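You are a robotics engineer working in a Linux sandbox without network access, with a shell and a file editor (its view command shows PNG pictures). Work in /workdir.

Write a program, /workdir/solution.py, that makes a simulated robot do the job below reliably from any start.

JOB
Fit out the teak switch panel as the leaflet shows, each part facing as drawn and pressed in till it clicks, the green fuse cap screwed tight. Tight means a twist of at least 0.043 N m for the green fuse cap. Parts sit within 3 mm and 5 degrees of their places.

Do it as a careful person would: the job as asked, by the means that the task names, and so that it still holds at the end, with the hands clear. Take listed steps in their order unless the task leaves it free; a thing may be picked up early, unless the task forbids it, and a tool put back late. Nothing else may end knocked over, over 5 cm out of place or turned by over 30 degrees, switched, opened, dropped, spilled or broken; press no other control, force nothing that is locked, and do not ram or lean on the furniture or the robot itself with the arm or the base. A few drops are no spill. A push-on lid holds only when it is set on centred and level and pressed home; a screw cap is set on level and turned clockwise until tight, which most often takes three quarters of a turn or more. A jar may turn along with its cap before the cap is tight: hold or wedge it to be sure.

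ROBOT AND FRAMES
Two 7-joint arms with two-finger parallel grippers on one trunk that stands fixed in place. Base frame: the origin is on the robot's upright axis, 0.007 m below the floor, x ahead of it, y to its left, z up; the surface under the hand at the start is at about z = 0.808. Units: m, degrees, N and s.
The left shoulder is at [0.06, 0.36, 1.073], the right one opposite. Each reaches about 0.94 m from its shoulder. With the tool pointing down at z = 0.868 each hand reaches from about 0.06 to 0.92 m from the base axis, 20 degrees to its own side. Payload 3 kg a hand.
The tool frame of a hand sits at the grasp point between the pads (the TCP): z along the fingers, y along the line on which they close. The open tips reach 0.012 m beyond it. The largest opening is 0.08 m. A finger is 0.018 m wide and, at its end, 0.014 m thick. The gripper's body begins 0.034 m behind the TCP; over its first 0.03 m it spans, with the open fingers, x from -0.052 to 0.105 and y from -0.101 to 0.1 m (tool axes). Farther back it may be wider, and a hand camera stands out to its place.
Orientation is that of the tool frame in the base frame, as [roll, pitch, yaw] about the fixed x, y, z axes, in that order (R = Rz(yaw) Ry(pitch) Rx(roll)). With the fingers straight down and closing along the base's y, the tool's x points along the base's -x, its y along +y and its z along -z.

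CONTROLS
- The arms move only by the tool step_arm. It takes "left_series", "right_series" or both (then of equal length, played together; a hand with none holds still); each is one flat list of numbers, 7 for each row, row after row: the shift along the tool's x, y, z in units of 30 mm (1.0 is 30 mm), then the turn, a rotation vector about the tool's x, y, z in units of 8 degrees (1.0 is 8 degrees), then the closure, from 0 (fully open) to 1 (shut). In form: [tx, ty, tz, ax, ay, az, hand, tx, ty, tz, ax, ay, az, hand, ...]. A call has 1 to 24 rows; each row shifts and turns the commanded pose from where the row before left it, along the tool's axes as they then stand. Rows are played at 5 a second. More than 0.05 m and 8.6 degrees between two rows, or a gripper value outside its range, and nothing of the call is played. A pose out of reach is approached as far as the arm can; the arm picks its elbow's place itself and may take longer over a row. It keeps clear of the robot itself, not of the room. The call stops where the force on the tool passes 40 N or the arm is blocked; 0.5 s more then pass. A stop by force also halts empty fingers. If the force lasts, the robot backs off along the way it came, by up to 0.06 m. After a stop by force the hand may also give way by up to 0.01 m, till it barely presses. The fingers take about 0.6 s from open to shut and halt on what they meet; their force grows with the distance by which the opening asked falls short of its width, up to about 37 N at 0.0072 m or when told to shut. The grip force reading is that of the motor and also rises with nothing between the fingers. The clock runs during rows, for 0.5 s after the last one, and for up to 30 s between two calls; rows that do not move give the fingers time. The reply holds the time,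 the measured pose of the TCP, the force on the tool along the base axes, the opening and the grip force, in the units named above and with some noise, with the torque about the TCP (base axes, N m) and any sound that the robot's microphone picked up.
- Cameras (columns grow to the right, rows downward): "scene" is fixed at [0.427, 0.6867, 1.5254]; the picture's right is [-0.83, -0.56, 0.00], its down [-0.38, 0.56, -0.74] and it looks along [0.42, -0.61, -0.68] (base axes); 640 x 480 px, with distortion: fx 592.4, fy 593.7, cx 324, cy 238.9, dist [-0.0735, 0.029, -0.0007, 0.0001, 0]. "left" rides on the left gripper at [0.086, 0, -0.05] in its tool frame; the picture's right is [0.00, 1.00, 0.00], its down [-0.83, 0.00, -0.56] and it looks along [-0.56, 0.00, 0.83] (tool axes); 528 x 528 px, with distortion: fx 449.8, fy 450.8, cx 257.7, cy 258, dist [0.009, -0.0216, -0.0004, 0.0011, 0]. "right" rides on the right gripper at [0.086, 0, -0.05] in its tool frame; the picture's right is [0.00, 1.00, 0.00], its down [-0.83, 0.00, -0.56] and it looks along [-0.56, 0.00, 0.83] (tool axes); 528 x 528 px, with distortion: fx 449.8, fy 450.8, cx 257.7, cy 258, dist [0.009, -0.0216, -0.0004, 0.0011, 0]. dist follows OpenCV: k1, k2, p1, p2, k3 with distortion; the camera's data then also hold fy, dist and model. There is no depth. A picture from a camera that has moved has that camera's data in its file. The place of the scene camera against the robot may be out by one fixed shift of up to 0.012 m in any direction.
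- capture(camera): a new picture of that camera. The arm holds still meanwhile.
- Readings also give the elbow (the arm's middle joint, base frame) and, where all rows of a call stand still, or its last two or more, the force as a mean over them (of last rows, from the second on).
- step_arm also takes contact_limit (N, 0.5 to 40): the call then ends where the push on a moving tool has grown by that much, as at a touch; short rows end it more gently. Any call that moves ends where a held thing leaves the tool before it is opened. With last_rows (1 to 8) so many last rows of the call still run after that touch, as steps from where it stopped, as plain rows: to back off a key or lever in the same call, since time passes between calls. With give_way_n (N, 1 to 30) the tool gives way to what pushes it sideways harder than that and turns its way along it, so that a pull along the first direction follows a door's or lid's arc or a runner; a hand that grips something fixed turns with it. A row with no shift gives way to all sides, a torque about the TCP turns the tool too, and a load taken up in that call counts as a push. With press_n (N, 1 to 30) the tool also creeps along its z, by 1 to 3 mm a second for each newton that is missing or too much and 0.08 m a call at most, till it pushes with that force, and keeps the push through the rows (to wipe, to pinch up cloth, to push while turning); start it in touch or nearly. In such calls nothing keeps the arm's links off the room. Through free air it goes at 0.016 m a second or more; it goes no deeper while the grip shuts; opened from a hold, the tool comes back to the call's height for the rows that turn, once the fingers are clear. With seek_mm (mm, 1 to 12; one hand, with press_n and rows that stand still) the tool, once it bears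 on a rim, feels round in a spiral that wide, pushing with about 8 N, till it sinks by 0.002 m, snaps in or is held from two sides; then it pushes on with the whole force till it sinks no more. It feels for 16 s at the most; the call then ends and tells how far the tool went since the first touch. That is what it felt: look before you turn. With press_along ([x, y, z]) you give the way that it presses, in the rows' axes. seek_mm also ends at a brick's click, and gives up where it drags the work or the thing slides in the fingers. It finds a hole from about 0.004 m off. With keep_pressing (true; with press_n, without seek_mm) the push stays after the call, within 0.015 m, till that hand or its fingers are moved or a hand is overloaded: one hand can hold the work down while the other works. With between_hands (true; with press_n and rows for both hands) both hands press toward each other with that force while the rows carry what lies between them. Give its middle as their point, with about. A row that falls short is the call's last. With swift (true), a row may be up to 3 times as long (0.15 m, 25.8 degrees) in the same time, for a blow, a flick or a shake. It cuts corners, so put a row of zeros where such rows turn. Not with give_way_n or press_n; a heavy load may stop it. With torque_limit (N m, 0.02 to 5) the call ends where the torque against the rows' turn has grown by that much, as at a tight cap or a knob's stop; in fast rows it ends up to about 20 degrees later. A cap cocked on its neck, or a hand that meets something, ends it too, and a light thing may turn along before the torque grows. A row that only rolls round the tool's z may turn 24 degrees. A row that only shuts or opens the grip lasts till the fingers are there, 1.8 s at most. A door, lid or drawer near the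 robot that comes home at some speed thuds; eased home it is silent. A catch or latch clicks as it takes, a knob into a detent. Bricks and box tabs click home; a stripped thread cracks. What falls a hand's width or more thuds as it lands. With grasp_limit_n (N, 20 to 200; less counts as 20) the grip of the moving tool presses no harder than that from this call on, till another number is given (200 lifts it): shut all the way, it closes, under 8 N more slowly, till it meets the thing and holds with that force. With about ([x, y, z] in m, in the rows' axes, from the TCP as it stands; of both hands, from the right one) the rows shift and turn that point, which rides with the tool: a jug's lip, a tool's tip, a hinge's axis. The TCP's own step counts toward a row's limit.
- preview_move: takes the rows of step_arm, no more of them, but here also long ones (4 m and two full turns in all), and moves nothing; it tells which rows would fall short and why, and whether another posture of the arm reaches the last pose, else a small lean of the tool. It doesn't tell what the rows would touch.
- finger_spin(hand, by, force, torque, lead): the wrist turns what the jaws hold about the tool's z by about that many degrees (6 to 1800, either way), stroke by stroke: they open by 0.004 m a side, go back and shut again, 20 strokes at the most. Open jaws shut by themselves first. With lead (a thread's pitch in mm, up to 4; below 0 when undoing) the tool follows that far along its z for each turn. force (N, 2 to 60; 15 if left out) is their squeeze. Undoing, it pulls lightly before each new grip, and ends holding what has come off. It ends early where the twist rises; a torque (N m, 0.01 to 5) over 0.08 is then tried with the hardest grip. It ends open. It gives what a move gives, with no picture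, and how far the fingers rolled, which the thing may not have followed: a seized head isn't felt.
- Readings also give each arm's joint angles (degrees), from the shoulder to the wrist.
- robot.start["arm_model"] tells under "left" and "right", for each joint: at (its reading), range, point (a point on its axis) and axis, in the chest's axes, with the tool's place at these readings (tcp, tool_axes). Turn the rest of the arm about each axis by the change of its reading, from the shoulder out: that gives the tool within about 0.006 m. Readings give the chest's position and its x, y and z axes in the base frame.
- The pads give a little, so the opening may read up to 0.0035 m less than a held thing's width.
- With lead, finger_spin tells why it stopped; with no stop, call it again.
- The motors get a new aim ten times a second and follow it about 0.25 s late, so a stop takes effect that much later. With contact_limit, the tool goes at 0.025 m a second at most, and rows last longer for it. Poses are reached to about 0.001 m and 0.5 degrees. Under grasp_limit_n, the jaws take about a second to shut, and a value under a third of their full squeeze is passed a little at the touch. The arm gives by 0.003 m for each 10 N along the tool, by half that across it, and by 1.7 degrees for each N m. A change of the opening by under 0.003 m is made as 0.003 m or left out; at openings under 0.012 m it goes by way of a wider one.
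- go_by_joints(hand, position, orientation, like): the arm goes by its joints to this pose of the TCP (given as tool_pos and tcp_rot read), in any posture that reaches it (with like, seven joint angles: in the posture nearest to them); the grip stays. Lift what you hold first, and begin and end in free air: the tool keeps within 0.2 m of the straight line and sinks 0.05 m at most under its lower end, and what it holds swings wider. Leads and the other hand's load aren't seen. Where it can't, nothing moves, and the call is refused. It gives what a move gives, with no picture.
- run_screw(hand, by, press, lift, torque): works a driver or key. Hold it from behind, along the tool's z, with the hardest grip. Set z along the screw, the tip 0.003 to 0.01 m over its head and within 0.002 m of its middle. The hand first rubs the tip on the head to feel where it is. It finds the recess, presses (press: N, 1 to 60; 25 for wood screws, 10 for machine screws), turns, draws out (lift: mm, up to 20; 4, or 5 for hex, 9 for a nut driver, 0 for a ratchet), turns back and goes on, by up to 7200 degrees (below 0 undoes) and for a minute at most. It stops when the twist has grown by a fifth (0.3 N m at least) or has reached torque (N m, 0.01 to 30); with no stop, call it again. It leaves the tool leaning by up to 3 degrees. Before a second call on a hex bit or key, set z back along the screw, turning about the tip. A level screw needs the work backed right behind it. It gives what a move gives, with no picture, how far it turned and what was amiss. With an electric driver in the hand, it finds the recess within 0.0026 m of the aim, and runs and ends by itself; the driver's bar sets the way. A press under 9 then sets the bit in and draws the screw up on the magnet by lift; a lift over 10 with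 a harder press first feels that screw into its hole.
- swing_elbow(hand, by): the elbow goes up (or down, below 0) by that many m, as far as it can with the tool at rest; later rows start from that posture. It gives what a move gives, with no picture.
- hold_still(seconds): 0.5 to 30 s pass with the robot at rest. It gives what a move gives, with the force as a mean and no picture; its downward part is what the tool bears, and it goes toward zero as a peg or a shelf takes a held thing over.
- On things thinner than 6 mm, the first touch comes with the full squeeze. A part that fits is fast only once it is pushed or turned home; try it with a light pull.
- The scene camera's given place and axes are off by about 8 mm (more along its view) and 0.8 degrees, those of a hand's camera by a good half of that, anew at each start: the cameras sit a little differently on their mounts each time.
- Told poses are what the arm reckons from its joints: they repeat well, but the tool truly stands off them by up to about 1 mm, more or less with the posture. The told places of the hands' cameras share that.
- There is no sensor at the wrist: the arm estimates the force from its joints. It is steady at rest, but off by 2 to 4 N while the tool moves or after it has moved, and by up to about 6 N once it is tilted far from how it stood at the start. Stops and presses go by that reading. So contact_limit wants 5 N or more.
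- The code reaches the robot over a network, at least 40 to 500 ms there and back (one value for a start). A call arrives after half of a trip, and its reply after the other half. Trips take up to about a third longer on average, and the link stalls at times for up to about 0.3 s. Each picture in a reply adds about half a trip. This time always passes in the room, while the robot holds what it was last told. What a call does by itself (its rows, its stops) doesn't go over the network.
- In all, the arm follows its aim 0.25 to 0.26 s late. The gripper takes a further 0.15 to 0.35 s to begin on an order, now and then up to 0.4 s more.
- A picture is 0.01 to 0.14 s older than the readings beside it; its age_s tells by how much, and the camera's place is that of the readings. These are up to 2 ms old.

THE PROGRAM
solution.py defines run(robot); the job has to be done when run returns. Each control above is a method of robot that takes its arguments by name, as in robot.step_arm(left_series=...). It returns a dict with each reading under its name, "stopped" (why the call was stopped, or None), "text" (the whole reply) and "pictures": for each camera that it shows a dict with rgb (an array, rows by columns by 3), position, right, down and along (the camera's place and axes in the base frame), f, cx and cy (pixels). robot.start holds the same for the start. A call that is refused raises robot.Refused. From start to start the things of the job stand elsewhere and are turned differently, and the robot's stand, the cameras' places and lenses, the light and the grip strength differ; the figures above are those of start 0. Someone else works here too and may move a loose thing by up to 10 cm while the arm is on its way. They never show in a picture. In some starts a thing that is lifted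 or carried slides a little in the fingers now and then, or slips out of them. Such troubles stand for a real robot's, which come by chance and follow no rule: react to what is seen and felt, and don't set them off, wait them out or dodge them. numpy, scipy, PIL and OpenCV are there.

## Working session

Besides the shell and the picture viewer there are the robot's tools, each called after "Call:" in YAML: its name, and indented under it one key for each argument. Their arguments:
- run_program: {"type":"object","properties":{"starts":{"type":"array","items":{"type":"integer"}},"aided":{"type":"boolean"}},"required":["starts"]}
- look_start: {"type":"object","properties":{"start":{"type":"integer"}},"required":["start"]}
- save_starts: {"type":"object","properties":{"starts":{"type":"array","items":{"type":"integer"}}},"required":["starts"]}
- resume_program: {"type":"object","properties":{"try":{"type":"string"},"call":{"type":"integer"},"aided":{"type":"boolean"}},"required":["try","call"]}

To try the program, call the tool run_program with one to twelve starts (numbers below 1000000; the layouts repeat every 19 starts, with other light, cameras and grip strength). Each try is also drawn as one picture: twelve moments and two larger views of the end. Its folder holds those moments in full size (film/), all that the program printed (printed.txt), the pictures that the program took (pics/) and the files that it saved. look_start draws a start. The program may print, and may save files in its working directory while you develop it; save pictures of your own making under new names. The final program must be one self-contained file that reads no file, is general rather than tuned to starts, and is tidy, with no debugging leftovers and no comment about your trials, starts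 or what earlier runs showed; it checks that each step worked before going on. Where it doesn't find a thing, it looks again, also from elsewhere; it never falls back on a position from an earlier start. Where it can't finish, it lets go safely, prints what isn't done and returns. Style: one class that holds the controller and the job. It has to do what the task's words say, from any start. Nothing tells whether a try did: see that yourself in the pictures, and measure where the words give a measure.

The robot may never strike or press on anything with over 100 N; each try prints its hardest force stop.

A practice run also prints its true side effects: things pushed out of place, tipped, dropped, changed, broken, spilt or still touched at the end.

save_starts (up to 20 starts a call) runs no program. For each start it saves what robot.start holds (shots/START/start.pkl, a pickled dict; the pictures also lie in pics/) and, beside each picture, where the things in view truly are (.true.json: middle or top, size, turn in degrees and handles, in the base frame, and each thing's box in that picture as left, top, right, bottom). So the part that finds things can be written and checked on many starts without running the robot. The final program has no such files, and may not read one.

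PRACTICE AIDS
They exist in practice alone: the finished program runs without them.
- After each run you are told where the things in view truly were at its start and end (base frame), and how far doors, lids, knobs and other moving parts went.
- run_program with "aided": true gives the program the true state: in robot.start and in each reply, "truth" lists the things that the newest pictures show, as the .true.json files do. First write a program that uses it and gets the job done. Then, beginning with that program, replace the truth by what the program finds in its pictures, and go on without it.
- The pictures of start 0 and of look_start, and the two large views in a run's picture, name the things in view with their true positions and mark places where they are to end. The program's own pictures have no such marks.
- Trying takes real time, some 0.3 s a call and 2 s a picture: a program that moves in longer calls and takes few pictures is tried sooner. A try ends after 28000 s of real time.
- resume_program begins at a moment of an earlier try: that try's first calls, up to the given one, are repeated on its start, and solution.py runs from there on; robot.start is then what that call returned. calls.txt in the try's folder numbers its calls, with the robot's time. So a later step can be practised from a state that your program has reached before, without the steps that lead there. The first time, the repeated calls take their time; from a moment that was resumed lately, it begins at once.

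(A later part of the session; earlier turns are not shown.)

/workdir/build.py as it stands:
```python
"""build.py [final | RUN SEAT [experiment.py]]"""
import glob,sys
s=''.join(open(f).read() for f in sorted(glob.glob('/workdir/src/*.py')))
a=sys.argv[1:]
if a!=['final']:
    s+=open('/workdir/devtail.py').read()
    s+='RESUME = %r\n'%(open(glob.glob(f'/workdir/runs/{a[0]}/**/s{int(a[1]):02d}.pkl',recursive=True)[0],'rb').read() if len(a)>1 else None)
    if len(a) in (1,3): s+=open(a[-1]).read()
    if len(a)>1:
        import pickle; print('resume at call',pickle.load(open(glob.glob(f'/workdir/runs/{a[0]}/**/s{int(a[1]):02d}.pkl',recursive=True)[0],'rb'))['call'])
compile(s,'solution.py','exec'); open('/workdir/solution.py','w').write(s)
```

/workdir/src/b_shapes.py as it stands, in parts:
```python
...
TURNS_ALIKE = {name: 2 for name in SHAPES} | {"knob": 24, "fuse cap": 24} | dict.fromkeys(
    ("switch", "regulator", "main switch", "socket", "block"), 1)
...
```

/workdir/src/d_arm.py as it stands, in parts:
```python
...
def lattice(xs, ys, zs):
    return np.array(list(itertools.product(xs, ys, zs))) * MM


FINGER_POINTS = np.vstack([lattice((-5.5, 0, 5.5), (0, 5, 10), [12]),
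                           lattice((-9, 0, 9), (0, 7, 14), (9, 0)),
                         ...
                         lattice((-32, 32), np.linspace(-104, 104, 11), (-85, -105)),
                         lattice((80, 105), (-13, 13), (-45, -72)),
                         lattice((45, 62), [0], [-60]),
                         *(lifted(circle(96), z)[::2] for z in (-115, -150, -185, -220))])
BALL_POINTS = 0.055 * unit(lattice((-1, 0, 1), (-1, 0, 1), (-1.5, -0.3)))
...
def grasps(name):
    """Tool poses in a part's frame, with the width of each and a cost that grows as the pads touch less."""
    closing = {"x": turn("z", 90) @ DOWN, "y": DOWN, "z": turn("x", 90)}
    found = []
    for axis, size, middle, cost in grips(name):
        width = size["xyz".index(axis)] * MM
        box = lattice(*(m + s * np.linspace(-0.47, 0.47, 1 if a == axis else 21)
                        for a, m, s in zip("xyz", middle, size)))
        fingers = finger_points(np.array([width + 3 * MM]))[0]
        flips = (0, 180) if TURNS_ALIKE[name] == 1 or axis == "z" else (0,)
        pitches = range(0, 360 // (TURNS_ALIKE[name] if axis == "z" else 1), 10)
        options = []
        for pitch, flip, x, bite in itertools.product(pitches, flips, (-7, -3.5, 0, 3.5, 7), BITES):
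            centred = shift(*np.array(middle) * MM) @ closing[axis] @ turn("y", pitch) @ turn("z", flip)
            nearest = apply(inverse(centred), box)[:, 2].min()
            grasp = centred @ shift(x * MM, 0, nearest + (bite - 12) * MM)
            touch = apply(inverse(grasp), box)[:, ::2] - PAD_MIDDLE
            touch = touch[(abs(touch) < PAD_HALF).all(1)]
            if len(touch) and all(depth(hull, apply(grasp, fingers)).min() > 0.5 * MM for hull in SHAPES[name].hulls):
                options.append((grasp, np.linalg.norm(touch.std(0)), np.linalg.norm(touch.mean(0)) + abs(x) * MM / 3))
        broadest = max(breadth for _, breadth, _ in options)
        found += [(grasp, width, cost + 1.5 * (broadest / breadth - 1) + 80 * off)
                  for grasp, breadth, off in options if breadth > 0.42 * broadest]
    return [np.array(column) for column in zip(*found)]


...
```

View /workdir/runs/013_start17/hand.png

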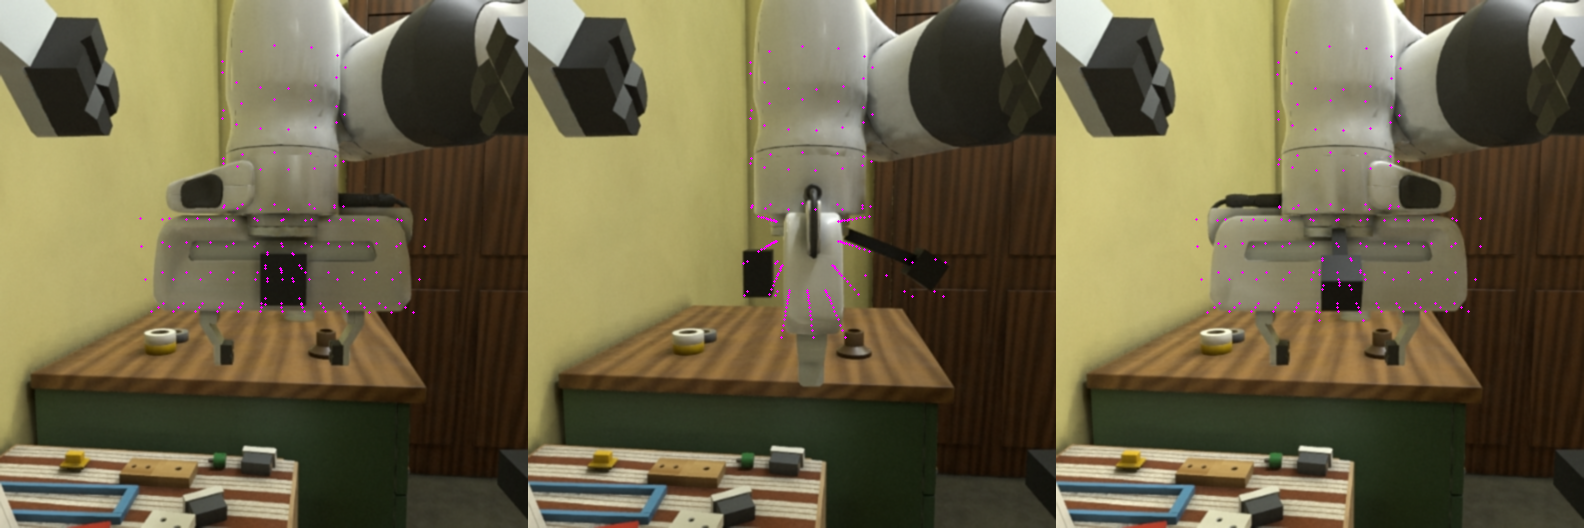

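```bash
cd /workdir && python - <<'E'
p='src/d_arm.py'; s=open(p).read()
s=s.replace('lattice((-5.5, 0, 5.5), (0, 5, 10), [12])','lattice((-7, 0, 7), (0, 5, 10), [12])')
s=s.replace('''                         lattice((80, 105), (-13, 13), (-45, -72)),
                         lattice((45, 62), [0], [-60]),
''','''                         lattice((-18, 18), (-95, -70, 70, 95), [-130]),
                         lattice([96], (-14, 0, 14), [-44]),
                         lattice((77, 108), (-14, 0, 14), [-59]),
                         lattice((45, 62), [0], [-70]),
                         lattice((-52.5, -38), (-17, 0, 17), (-45, -63, -81)),
''')
s=s.replace('''        pitches = range(0, 360 // (TURNS_ALIKE[name] if axis == "z" else 1), 10)
''','''        pitches = range(0, 360 // TURNS_ALIKE[name], 10) if axis == "z" else (*range(0, 360, 10), -55, -35, 35, 55)
''')
open(p,'w').write(s)
E
python build.py 010_start17 0; (python t_plan.py > /tmp/plan.txt 2>&1 &)
```

```text
resume at call 51
```

Call:
resume_program:
  try: "010_start17"
  call: 51

```text
start 17: the program ran to its end; ended at 926 s after 375 calls; force stops 0; side effects: none; picture: runs/014_start17/film.png
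truly, at the start (base frame, m): pilot lamp module middle [0.593, -0.132, 0.819], turned 44.0 degrees; fuse holder module middle [0.579, 0.023, 0.819], turned -173.0 degrees; white switch module middle [0.668, 0.221, 0.827], turned -111.0 degrees; white switch module middle [0.639, 0.282, 0.819], turned 79.0 degrees; white switch module middle [0.817, 0.221, 0.819], turned -57.0 degrees; white switch module middle [0.748, 0.38, 0.819], turned 85.0 degrees; fan regulator module middle [0.737, 0.223, 0.83], turned -98.0 degrees; red main switch module middle [0.733, -0.127, 0.827], turned 15.0 degrees; grey blank module middle [0.872, 0.403, 0.819], turned 58.0 degrees; white switch module middle [0.632, -0.211, 0.819], turned 116.0 degrees; socket module middle [0.661, -0.146, 0.825], turned 81.0 degrees; white switch module middle [0.577, -0.311, 0.819], turned 80.0 degrees; blue bell push module middle [0.725, 0.293, 0.819], turned -15.0 degrees; blue cover frame middle [0.896, 0.293, 0.813], turned -6.0 degrees; blue cover frame middle [0.825, -0.229, 0.813], turned -2.0 degrees; green fuse cap middle [0.633, -0.315, 0.817], turned 180.0 degrees
truly, at the end (base frame, m): pilot lamp module middle [0.761, 0.124, 0.85], turned -96.0 degrees; fuse holder module middle [0.759, 0.101, 0.849], turned 84.0 degrees; white switch module middle [0.756, 0.078, 0.852], turned -96.0 degrees; white switch module middle [0.749, 0.009, 0.852], turned -96.0 degrees; white switch module middle [0.817, 0.221, 0.819], turned -57.0 degrees; white switch module middle [0.734, 0.514, 0.656], turned -107.0 degrees; fan regulator module middle [0.746, -0.025, 0.854], turned -96.0 degrees; red main switch module middle [0.675, 0.121, 0.851], turned -96.0 degrees; grey blank module middle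 [0.672, 0.086, 0.849], turned -96.0 degrees; white switch module middle [0.754, 0.055, 0.851], turned -96.0 degrees; socket module middle [0.661, -0.146, 0.825], turned 81.0 degrees; white switch module middle [0.752, 0.032, 0.851], turned -96.0 degrees; blue bell push module middle [0.725, 0.293, 0.819], turned -15.0 degrees; blue cover frame middle [0.896, 0.293, 0.813], turned -6.0 degrees; blue cover frame middle [0.825, -0.229, 0.813], turned -2.0 degrees; green fuse cap middle [0.633, -0.315, 0.817], turned 180.0 degrees
!! insert #426 the left arm was stopped: stopped in row 4 (left hand): the held thing left the tool; the commanded pose is now the measured one
ended: the left arm was stopped: stopped in row 4 (left hand): the held thing left the tool; the commanded pose is now the measured one
fitted 9 calls 426 cpu 39
```

```bash
cd /workdir/runs/014_start17 && sed -e 's/stopped in row \([0-9]*\) (.* hand): the force on the tool changed by as much as was asked.*got/TOUCH\1/' -e "s/{'contact_limit': 8}/CL/" -e 's/ {}//' log.txt | cut -c1-150 | grep -v "F .*op 0.0 | $" | grep -v "sight panel" ; cat /tmp/plan.txt
```

```text
== seat 0 pilot lamp #51 cpu 1
 pick #51 right pilot lamp [-100.  -194.4   10.8] cost 3.8 w 45/54 35v > 50 final tcp [ 0.   7.1 11.4]
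  review #53 pilot lamp [ 1.1  0.5 -0.4 -0.7 -0.6 -0.4] sup 0.62 col 0.48
  #55  r CL [ 582.8 -141.9  826.6] F [-0.3  0.5 -0.3] op 54.0 | 
  hold #58 [-0.2  0.1 -0.6 -0.4  2.2  0.1] sup 0.53 n 190 op 44.4
 insert #58 48
  hold #62 [ 0.8  0.1 -0.5 -0.2 -1.4 -0.3] sup 0.56 n 199 op 44.4
  steer #68 [758.1 117.2 888.2] [0.03, 0.4, 0.22, -0.13, -0.03, -0.02]
  #69  r CL [758.2 117.2 872.2] F [-2.5 -1.2  2. ] op 44.4 | 
  #70  r CL [758.2 117.3 872.2] F [-2.5 -1.4  1.8] op 44.4 | 
 press #72
  seated #76 [-0.3  0.2  7.9 -0.6  0.5 -0.1] sup 0.60 col 0.61
  #78  l CL [759.7 124.7 887.5] F [-2.5 -0.1  0.6] op 0.0 | TOUCH10
  #85  l [760.  124.7 879.5] F [-9.1  2.6 16.5] op 0.0 | heard: snap
== seat 1 fuse holder #86 cpu 2
 pick #86 left fuse holder [-120.5  -36.5   10.3] cost 6.2 w 45/54 8 > 5 [-75.7 301.7  11. ] tcp [0.  8.3 5.5]
  review #89 fuse holder [-0.2  0.4  0.4  0.1 -1.3  0.4] sup 0.64 col 0.38
  #91  l CL [587.4  25.3 828.6] F [ 0.1  0.2 -0.4] op 53.6 | 
  hold #94 [ 0.9 -0.1 -0.2  0.1  0.7 -0.3] sup 0.04 n 102 op 44.4
 put #94 [-75.7 301.7  11. ] up 0.1 4
  hold #96 [ 0.2 -0.  -0.1 -0.   0.  -0.1] sup 0.55 n 135 op 44.4
  #98  l CL [663.2 360.2 828.5] F [-1.2  1.4  0. ] op 44.4 | 
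 pick #100 left fuse holder [-76.2 302.6  11.5] cost 2.2 w 45/54 35v > 50 final tcp [ 0.   7.1 11.4]
  review #102 fuse holder [ 0.1  0.1 -0.2  0.5 -0.3 -0.2] sup 0.61 col 0.88
  #104  l CL [664.  367.  828.1] F [-2.1  0.4  2.4] op 54.0 | 
  hold #107 [ 1.5 -0.1 -0.8 -0.1 -3.2  0.1] sup 0.69 n 78 op 44.4
 insert #107 53
  hold #110 [ 0.3  0.2 -0.2  0.  -1.2 -0. ] sup 0.65 n 78 op 44.4
  steer #117 [757.1 108.7 888.1] [-0.15, -0.12, 0.19, -0.38, -0.01, 0.12]
  #118  l CL [757.2 108.9 886.9] F [-3.1  0.1  1.7] op 44.4 | TOUCH9
  hold #121 [ 0.2 -0.  -0.2  0.  -1.2  0. ] sup 0.65 n 78 op 44.4
  steer #127 [757.4 108.7 887.7] [0.25, 0.02, 0.11, -0.29, -0.17, 0.1]
  #128  l CL [757.7 109.  886.4] F [-1.1 -0.3  1.6] op 44.4 | TOUCH9
  #130  l {'press_n': 8, 'seek_mm': 3} [758.4 110.8 879.3] F [-1.9  0.8  1.8] op 44.4 | the left tool went since the first touch: [0.0007, 0.0018, -0.
 press #132
  seated #134 [ 0.1  0.5 15.7 -1.9  1.2  0.7] sup 0.65 col 0.51
  #136  l CL [757.   97.5 892.5] F [-2.2  0.4 -0.8] op 0.0 | TOUCH10
  #143  l [756.4  96.4 879.9] F [-4.7  0.9 13.3] op 0.0 | heard: snap
== seat 2 switch #144 cpu 7
 pick #144 left switch [-56.9 168.2  22.1] cost 0.7 w 45/54 0 > 0 final tcp [ 0.  -3.5  8.7]
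  review #147 switch [-0.4 -0.7 -0.4  0.3  0.2 -0.1] sup 0.62 col 0.85
  #149  l CL [665.9 217.3 839.3] F [-2.1  0.4  0.2] op 53.6 | 
  hold #152 [ 0.2  0.  -0.2 -0.1 -0.2 -0.2] sup 0.49 n 250 op 44.4
 insert #152 0
  hold #155 [ 0.1 -0.  -0.1  0.  -0.3  0.2] sup 0.48 n 250 op 44.4
  steer #161 [754.2  74.3 887.1] [0.1, -0.15, -0.01, 0.21, 0.05, 0.26]
  #162  l CL [754.5  73.7 876.2] F [-1.3  0.6  0.1] op 44.4 | TOUCH18
 press #165
  seated #167 [ 1.1 -0.8 12.7  0.5  2.6  0. ] sup 0.63 col 0.77
  #169  l CL [755.4  79.6 891.4] F [-1.  -0.5 -1.3] op 0.0 | TOUCH11
  #177  l [754.2  79.2 880.7] F [-11.2   4.5  18.9] op 0.0 | heard: snap
== seat 3 switch #178 cpu 9
 pick #178 right switch [ -48.5 -269.1   10.5] cost 3.7 w 45/54 29v > 55 final tcp [-0.  -5.7 13.8]
  review #181 switch [-0.7  1.1 -0.3  0.5  0.4 -0.2] sup 0.60 col 0.34
  #183  r CL [ 638.6 -225.2  825.1] F [-0.8  0.6 -2.9] op 54.0 | 
  hold #186 [ 0.4  0.4 -0.9 -0.3 -3.2  0.3] sup 0.12 n 227 op 44.4
 insert #186 58
  hold #190 [ 0.3 -0.1 -0.5 -0.1  1.1 -0.1] sup 0.54 n 175 op 44.4
  steer #196 [752.4  49.4 890.9] [-0.62, 0.28, -0.12, -0.25, -0.38, -0.21]
  #197  r CL [752.3  48.8 881.7] F [-0.8 -0.8  0.3] op 44.4 | 
 press #199
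  seated #203 [-0.1 -0.9 14.7  2.2  0.1 -0.2] sup 0.50 col 0.09
  #205  r CL [756.   56.4 887.9] F [-0.3  0.8 -1.7] op 0.0 | TOUCH16
  #210  r [756.4  56.  881.6] F [-1.6 -1.  11.3] op 0.0 | heard: snap
== seat 4 switch #211 cpu 13
 pick #211 right switch [ -95.5 -373.7   10.6] cost 8.0 w 45/54 26 > 25 [ -87.7 -240.1   11. ] tcp [ -0.  -16.7   3.2]
  review #214 switch [-0.3 -0.1 -0.5  0.4  0.1  0.7] sup 0.64 col 0.85
  #216  r CL [ 575.7 -316.2  835.1] F [ 1.2  1.6 -2. ] op 53.6 | 
  hold #219 [ 0.1  0.3  0.2  0.2 -0.8  0.1] sup 0.59 n 219 op 44.0
 put #219 [ -87.7 -240.1   11. ] up 0.1 26
  hold #221 [ 0.   0.  -0.1  0.1  0.2  0. ] sup 0.53 n 219 op 44.0
  #223  r CL [ 597.7 -184.2  835.8] F [ 1.2  0.9 -1.9] op 44.0 | 
 pick #225 right switch [ -87.7 -240.5   10.3] cost 3.3 w 45/54 30v > 55 final tcp [-0.  -7.7 10.9]
  review #227 switch [ 0.4  1.9 -0.2  0.7 -0.6 -0.3] sup 0.60 col 0.88
  #229  r CL [ 596.8 -191.1  827.9] F [-0.2 -0.1 -0.3] op 54.0 | 
  hold #232 [ 1.1  0.2 -0.8 -0.2  1.6  0.1] sup 0.48 n 174 op 44.4
 insert #232 53
  hold #235 [-0.6  0.   0.2 -0.4 -2.3 -0.2] sup 0.57 n 175 op 44.4
  steer #242 [749.8  23.8 888.4] [-0.19, 0.8, -1.11, -0.07, 0.23, 0.22]
  #243  r CL [749.5  23.4 878. ] F [-2.8 -2.3  1.5] op 44.4 | 
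 press #245
  seated #249 [ 0.9 -0.8 13.8  1.9  3.4  0.1] sup 0.54 col 0.30
  #251  r CL [754.4  34.7 894.7] F [-0.1  1.1  0.5] op 0.0 | TOUCH10
  #259  r [752.5  34.7 881. ] F [-10.4  -3.   15.7] op 0.0 | heard: snap
== seat 5 switch #260 cpu 20
 pick #260 left switch [-92.5 222.4  11.3] cost 6.3 w 45/54 4 > 80 [ -87.7 -236.2   22. ] tcp [ -0.  -14.5   4.5]
  review #264 switch [ 0.1  0.4 -0.4  0.6 -0.1 -0.2] sup 0.67 col 0.90
  #266  l CL [637.3 275.6 833.8] F [-1.3  2.1 -0.7] op 53.6 | 
  hold #269 [-0.7 -0.  -0.5 -0.2  0.1  0.5] sup 0.49 n 252 op 44.0
 put #269 [ -87.7 -236.2   22. ] up 1.0 80
  hold #273 [ 0.2 -0.1 -0.1 -0.  -0.1 -0.1] sup 0.57 n 251 op 44.0
  #275  l CL [ 584.  -177.5  836.4] F [-2.4  3.9  0.3] op 44.0 | 
 pick #277 left switch [ -87.7 -236.5   22.9] cost 0.3 w 45/54 0 > 0 final tcp [0.  0.  8.7]
  review #279 switch [-0.8 -1.  -1.   0.4 -0.   1.7] sup 0.45 col 0.17
  #281  l CL [ 597.9 -180.2  838.7] F [-2.1  2.8  0.4] op 54.0 | 
  hold #284 [-0.9 -0.  -0.5 -0.2 -0.2 -0.1] sup 0.45 n 245 op 44.4
 insert #284 0
  hold #286 [-0.1  0.   3.1  0.3  0.6 -0.1] sup 0.51 n 243 op 44.0
  steer #292 [748.6  10.6 889.8] [0.25, 0.15, 0.32, -0.27, -0.15, 0.18]
  #293  l CL [748.8  10.3 879. ] F [-1.4  0.8  1. ] op 44.0 | TOUCH18
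 press #296
  seated #298 [ 0.5 -0.5 12.7  0.2  0.1 -0.3] sup 0.63 col 0.75
  #300  l CL [748.9  10.  887.3] F [-3.6  1.6  0.7] op 0.0 | TOUCH15
  #307  l [747.5   9.4 880.4] F [-9.2  3.7 18.1] op 0.0 | heard: snap
== seat 6 regulator #308 cpu 26
 pick #308 left regulator [ 10.7 177.   22. ] cost 0.1 w 45/54 0 > 0 final tcp [0.  0.  8.7]
  review #310 regulator [-0.2 -0.7 -0.5 -0.  -0.1  0.1] sup 0.71 col 0.91
  #312  l CL [736.  222.  839.6] F [-0.8  0.9  1.3] op 53.6 | 
  hold #315 [ 0.1 -0.1  0.6 -0.6  0.  -0.2] sup 0.59 n 272 op 44.4
 insert #315 1
  hold #317 [ 0.1  0.1 -0.1 -0.1  0.  -0.2] sup 0.52 n 274 op 44.4
  steer #323 [745.1 -25.  887.6] [0.28, 0.5, -0.22, 0.22, -0.1, 0.23]
  #324  l CL [745.1 -25.6 868.3] F [-2.7  2.4 -1.7] op 44.4 | 
  #325  l CL [745.1 -25.4 867.2] F [-2.1  1.2  0. ] op 44.4 | 
 press #327
  seated #329 [-0.1 -0.5  0.8  0.  -0.1 -0.2] sup 0.74 col 0.82
  #331  l CL [745.7 -24.5 878.8] F [-3.3 -0.9  7.8] op 14.4 | 
  #332  l [745.8 -24.6 878.7] F [-6.   0.4 14.3] op 14.4 | 
  #333  l [745.7 -24.6 877.7] F [-6.6  0.6 17.5] op 14.8 | heard: snap
== seat 7 main switch #334 cpu 28
 pick #334 right main switch [  42.  -172.1   21.9] cost 1.0 w 45/54 1 > 0 final tcp [ 0.   0.  18.2]
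  review #340 main switch [-0.5 -0.5 -0.8 -0.7  0.1  0.1] sup 0.59 col 0.30
  #342  r CL [ 733.5 -128.9  847.4] F [ 0.6 -0.1 -1.1] op 53.6 | 
  hold #345 [-0.9  0.1 -0.3 -0.2 -0.1 -0.3] sup 0.47 n 334 op 44.0
 insert #345 0
  hold #348 [ 0.  -0.   0.   0.1 -0.   0.1] sup 0.48 n 334 op 44.0
  steer #354 [674.8 119.3 895.8] [0.22, -0.72, 0.2, -0.07, -0.04, 0.15]
  #355  r CL [675.  119.4 875.7] F [-1.   1.6 -2.1] op 44.0 | 
  #356  r CL [675.2 119.4 872.8] F [-1.7  3.1  0.5] op 44.0 | 
 press #358
  seated #361 [0.1 0.1 1.5 0.  0.1 0.4] sup 0.60 col 0.40
  #363  r CL [675.1 120.8 881.7] F [-0.5  0.6  1. ] op 0.0 | TOUCH11
  #367  r [674.9 120.5 879.8] F [-9.6 -4.9 17. ] op 0.0 | heard: snap
== seat 8 blank #368 cpu 30
 pick #368 left blank [125.  365.2  11.1] cost 3.8 w 45/54 29v > 55 final tcp [ 0.  13.8 10.9]
  review #373 blank [ 0.9  0.6 -0.3  0.2 -0.2  0.1] sup 0.71 col 0.77
  #375  l CL [864.5 391.  834.7] F [-2.  -0.5  0.2] op 54.0 | 
  hold #378 [ 0.1 -0.   0.3 -0.2  1.8  0.1] sup 0.75 n 74 op 44.0
 insert #378 53
  hold #381 [ 0.4 -0.  -0.4 -0.2 -1.2 -0.2] sup 0.64 n 74 op 44.0
  steer #387 [670.1  72.6 888.6] [0.73, 0.21, -0.39, 0.08, -0.25, 0.03]
  #388  l CL [670.5  72.5 878.5] F [-1.1  1.9  5.5] op 44.0 | 
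 press #390
  seated #393 [-1.4 -1.  12.5 -0.4 -3.5 -0.6] sup 0.79 col 0.66
  #395  l CL [672.3  86.5 889.3] F [-2.4 -0.5 -0.3] op 0.0 | TOUCH10
  #402  l [670.9  86.  877.9] F [-10.3   5.9  15.8] op 0.0 | heard: snap
== seat 9 switch #403 cpu 31
 pick #403 left switch [  6.6 330.6  11.2] cost 5.2 w 45/54 6 > 5 [-41.7 332.6  11. ] tcp [-0.  -8.3  5.5]
  review #406 switch [-0.   0.4 -0.5  0.7 -0.1 -0.3] sup 0.71 col 0.83
  #409  l CL [747.5 372.2 828.2] F [-2.4  0.1  1.5] op 53.6 | 
  hold #412 [-2.1  0.  10.9  0.3 13.5  0.1] sup 0.52 n 260 op 44.0
 put #412 [-41.7 332.6  11. ] up 0.1 8v
  hold #414 [-0.1  0.   0.4  0.2 -0.9  0.3] sup 0.55 n 260 op 44.0
  #416  l CL [696.  391.8 839.7] F [-0.3  2.2  0.3] op 44.0 | 
 pick #418 left switch [-42.2 333.8  11.4] cost 2.0 w 45/54 35v > 50 final tcp [-0.  -7.1 11.4]
  review #420 switch [ 0.1  0.3 -0.4 -0.5  0.2 -0.1] sup 0.67 col 0.87
  #422  l CL [695.3 393.7 827.6] F [-2.   2.   2.3] op 54.0 | 
  hold #425 [ 0.6 -0.1 -0.5 -0.3  0.1  0.2] sup 0.64 n 166 op 44.4
 insert #425 50
  #426  l [694.6 393.  933. ] F [-1.5  1.5  1.3] op 34.4 | stopped in row 4 (left hand): the held thing left the tool; the commanded pose is now the m
 !! insert #426 the left arm was stopped: stopped in row 4 (left hand): the held thing left the tool; the commanded pose is now the measured one
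0 33s: socket 16!!! r21/60:52>50 at [ 191. -258.] | fuse c inf!!! at [ 230. -317.]
1 32s: blank 15!!! l45/65:5>5 r45/54:35v>50 at [ 46. 168.] | fuse c 25!!! r18/27:11>10 l18/27:40v>50 at [ -41. -170.]
2 32s: fuse c 31!!! r18/33:15v>10v l18/27:40v>50 at [ 173. -244.]
3 38s: fuse c 25!!! r18/27:3>0 l18/44:35v>55 at [  88. -255.]
4 27s: switch 16!!! l36/54:41>40 r45/54:35v>50 at [207. 371.] | fuse c 24!!! r18/27:4>0 l18/27:40v>50 at [ 131. -269.]
5 29s: fuse c 33!!! r18/36:1>0 l18/27:40v>50 at [  72. -188.]
6 29s: fuse h 21!!! r33/63:41>40 l45/54:30v>55 at [ 210. -347.] | fuse c 30!!! r18/33:18v>20v l18/27:50>40v at [ 137. -342.]
7 22s: 
8 38s: bell p 14!!! l36/54:40>40 r45/54:25v>60 at [ 44. 168.] | fuse c 23!!! r18/27:1>0 l18/27:40v>50 at [ -69. -306.]
9 29s: fuse c 30!!! r18/27:51>50 r18/27:55>36v r18/27:19>20 at [ -68. -387.]
10 31s: fuse c 27!!! r23/32:30>0 l18/27:40v>50 at [ -78. -363.]
11 31s: socket inf!!! at [ 125. -253.] | fuse c 26!!! r18/27:20v>20v l18/27:50>40v at [  93. -316.]
12 13s: fuse c 25!!! r18/27:13v>10v l18/27:40v>50 at [ 134. -243.]
13 28s: fuse c 25!!! r18/27:9v>10v l18/27:50>40v at [  81. -270.]
14 32s: fuse c 39!!! r18/52:50>50 l18/27:35v>55 at [  92. -146.]
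15 30s: fuse h 19!!! r45/78:29v>55 at [ 218. -328.] | fuse c 27!!! r18/27:31>30 l18/27:40v>50 at [ 103. -343.]
16 36s: fuse c 30!!! r23/32:16v>15v l18/27:40v>50 at [ 197. -329.]
17 23s: fuse c 28!!! r23/32:1>15 l18/27:40v>50 at [ -35. -368.]
18 24s: fuse c 29!!! r23/32:25>5 l18/27:40v>50 at [ 171. -317.]
```

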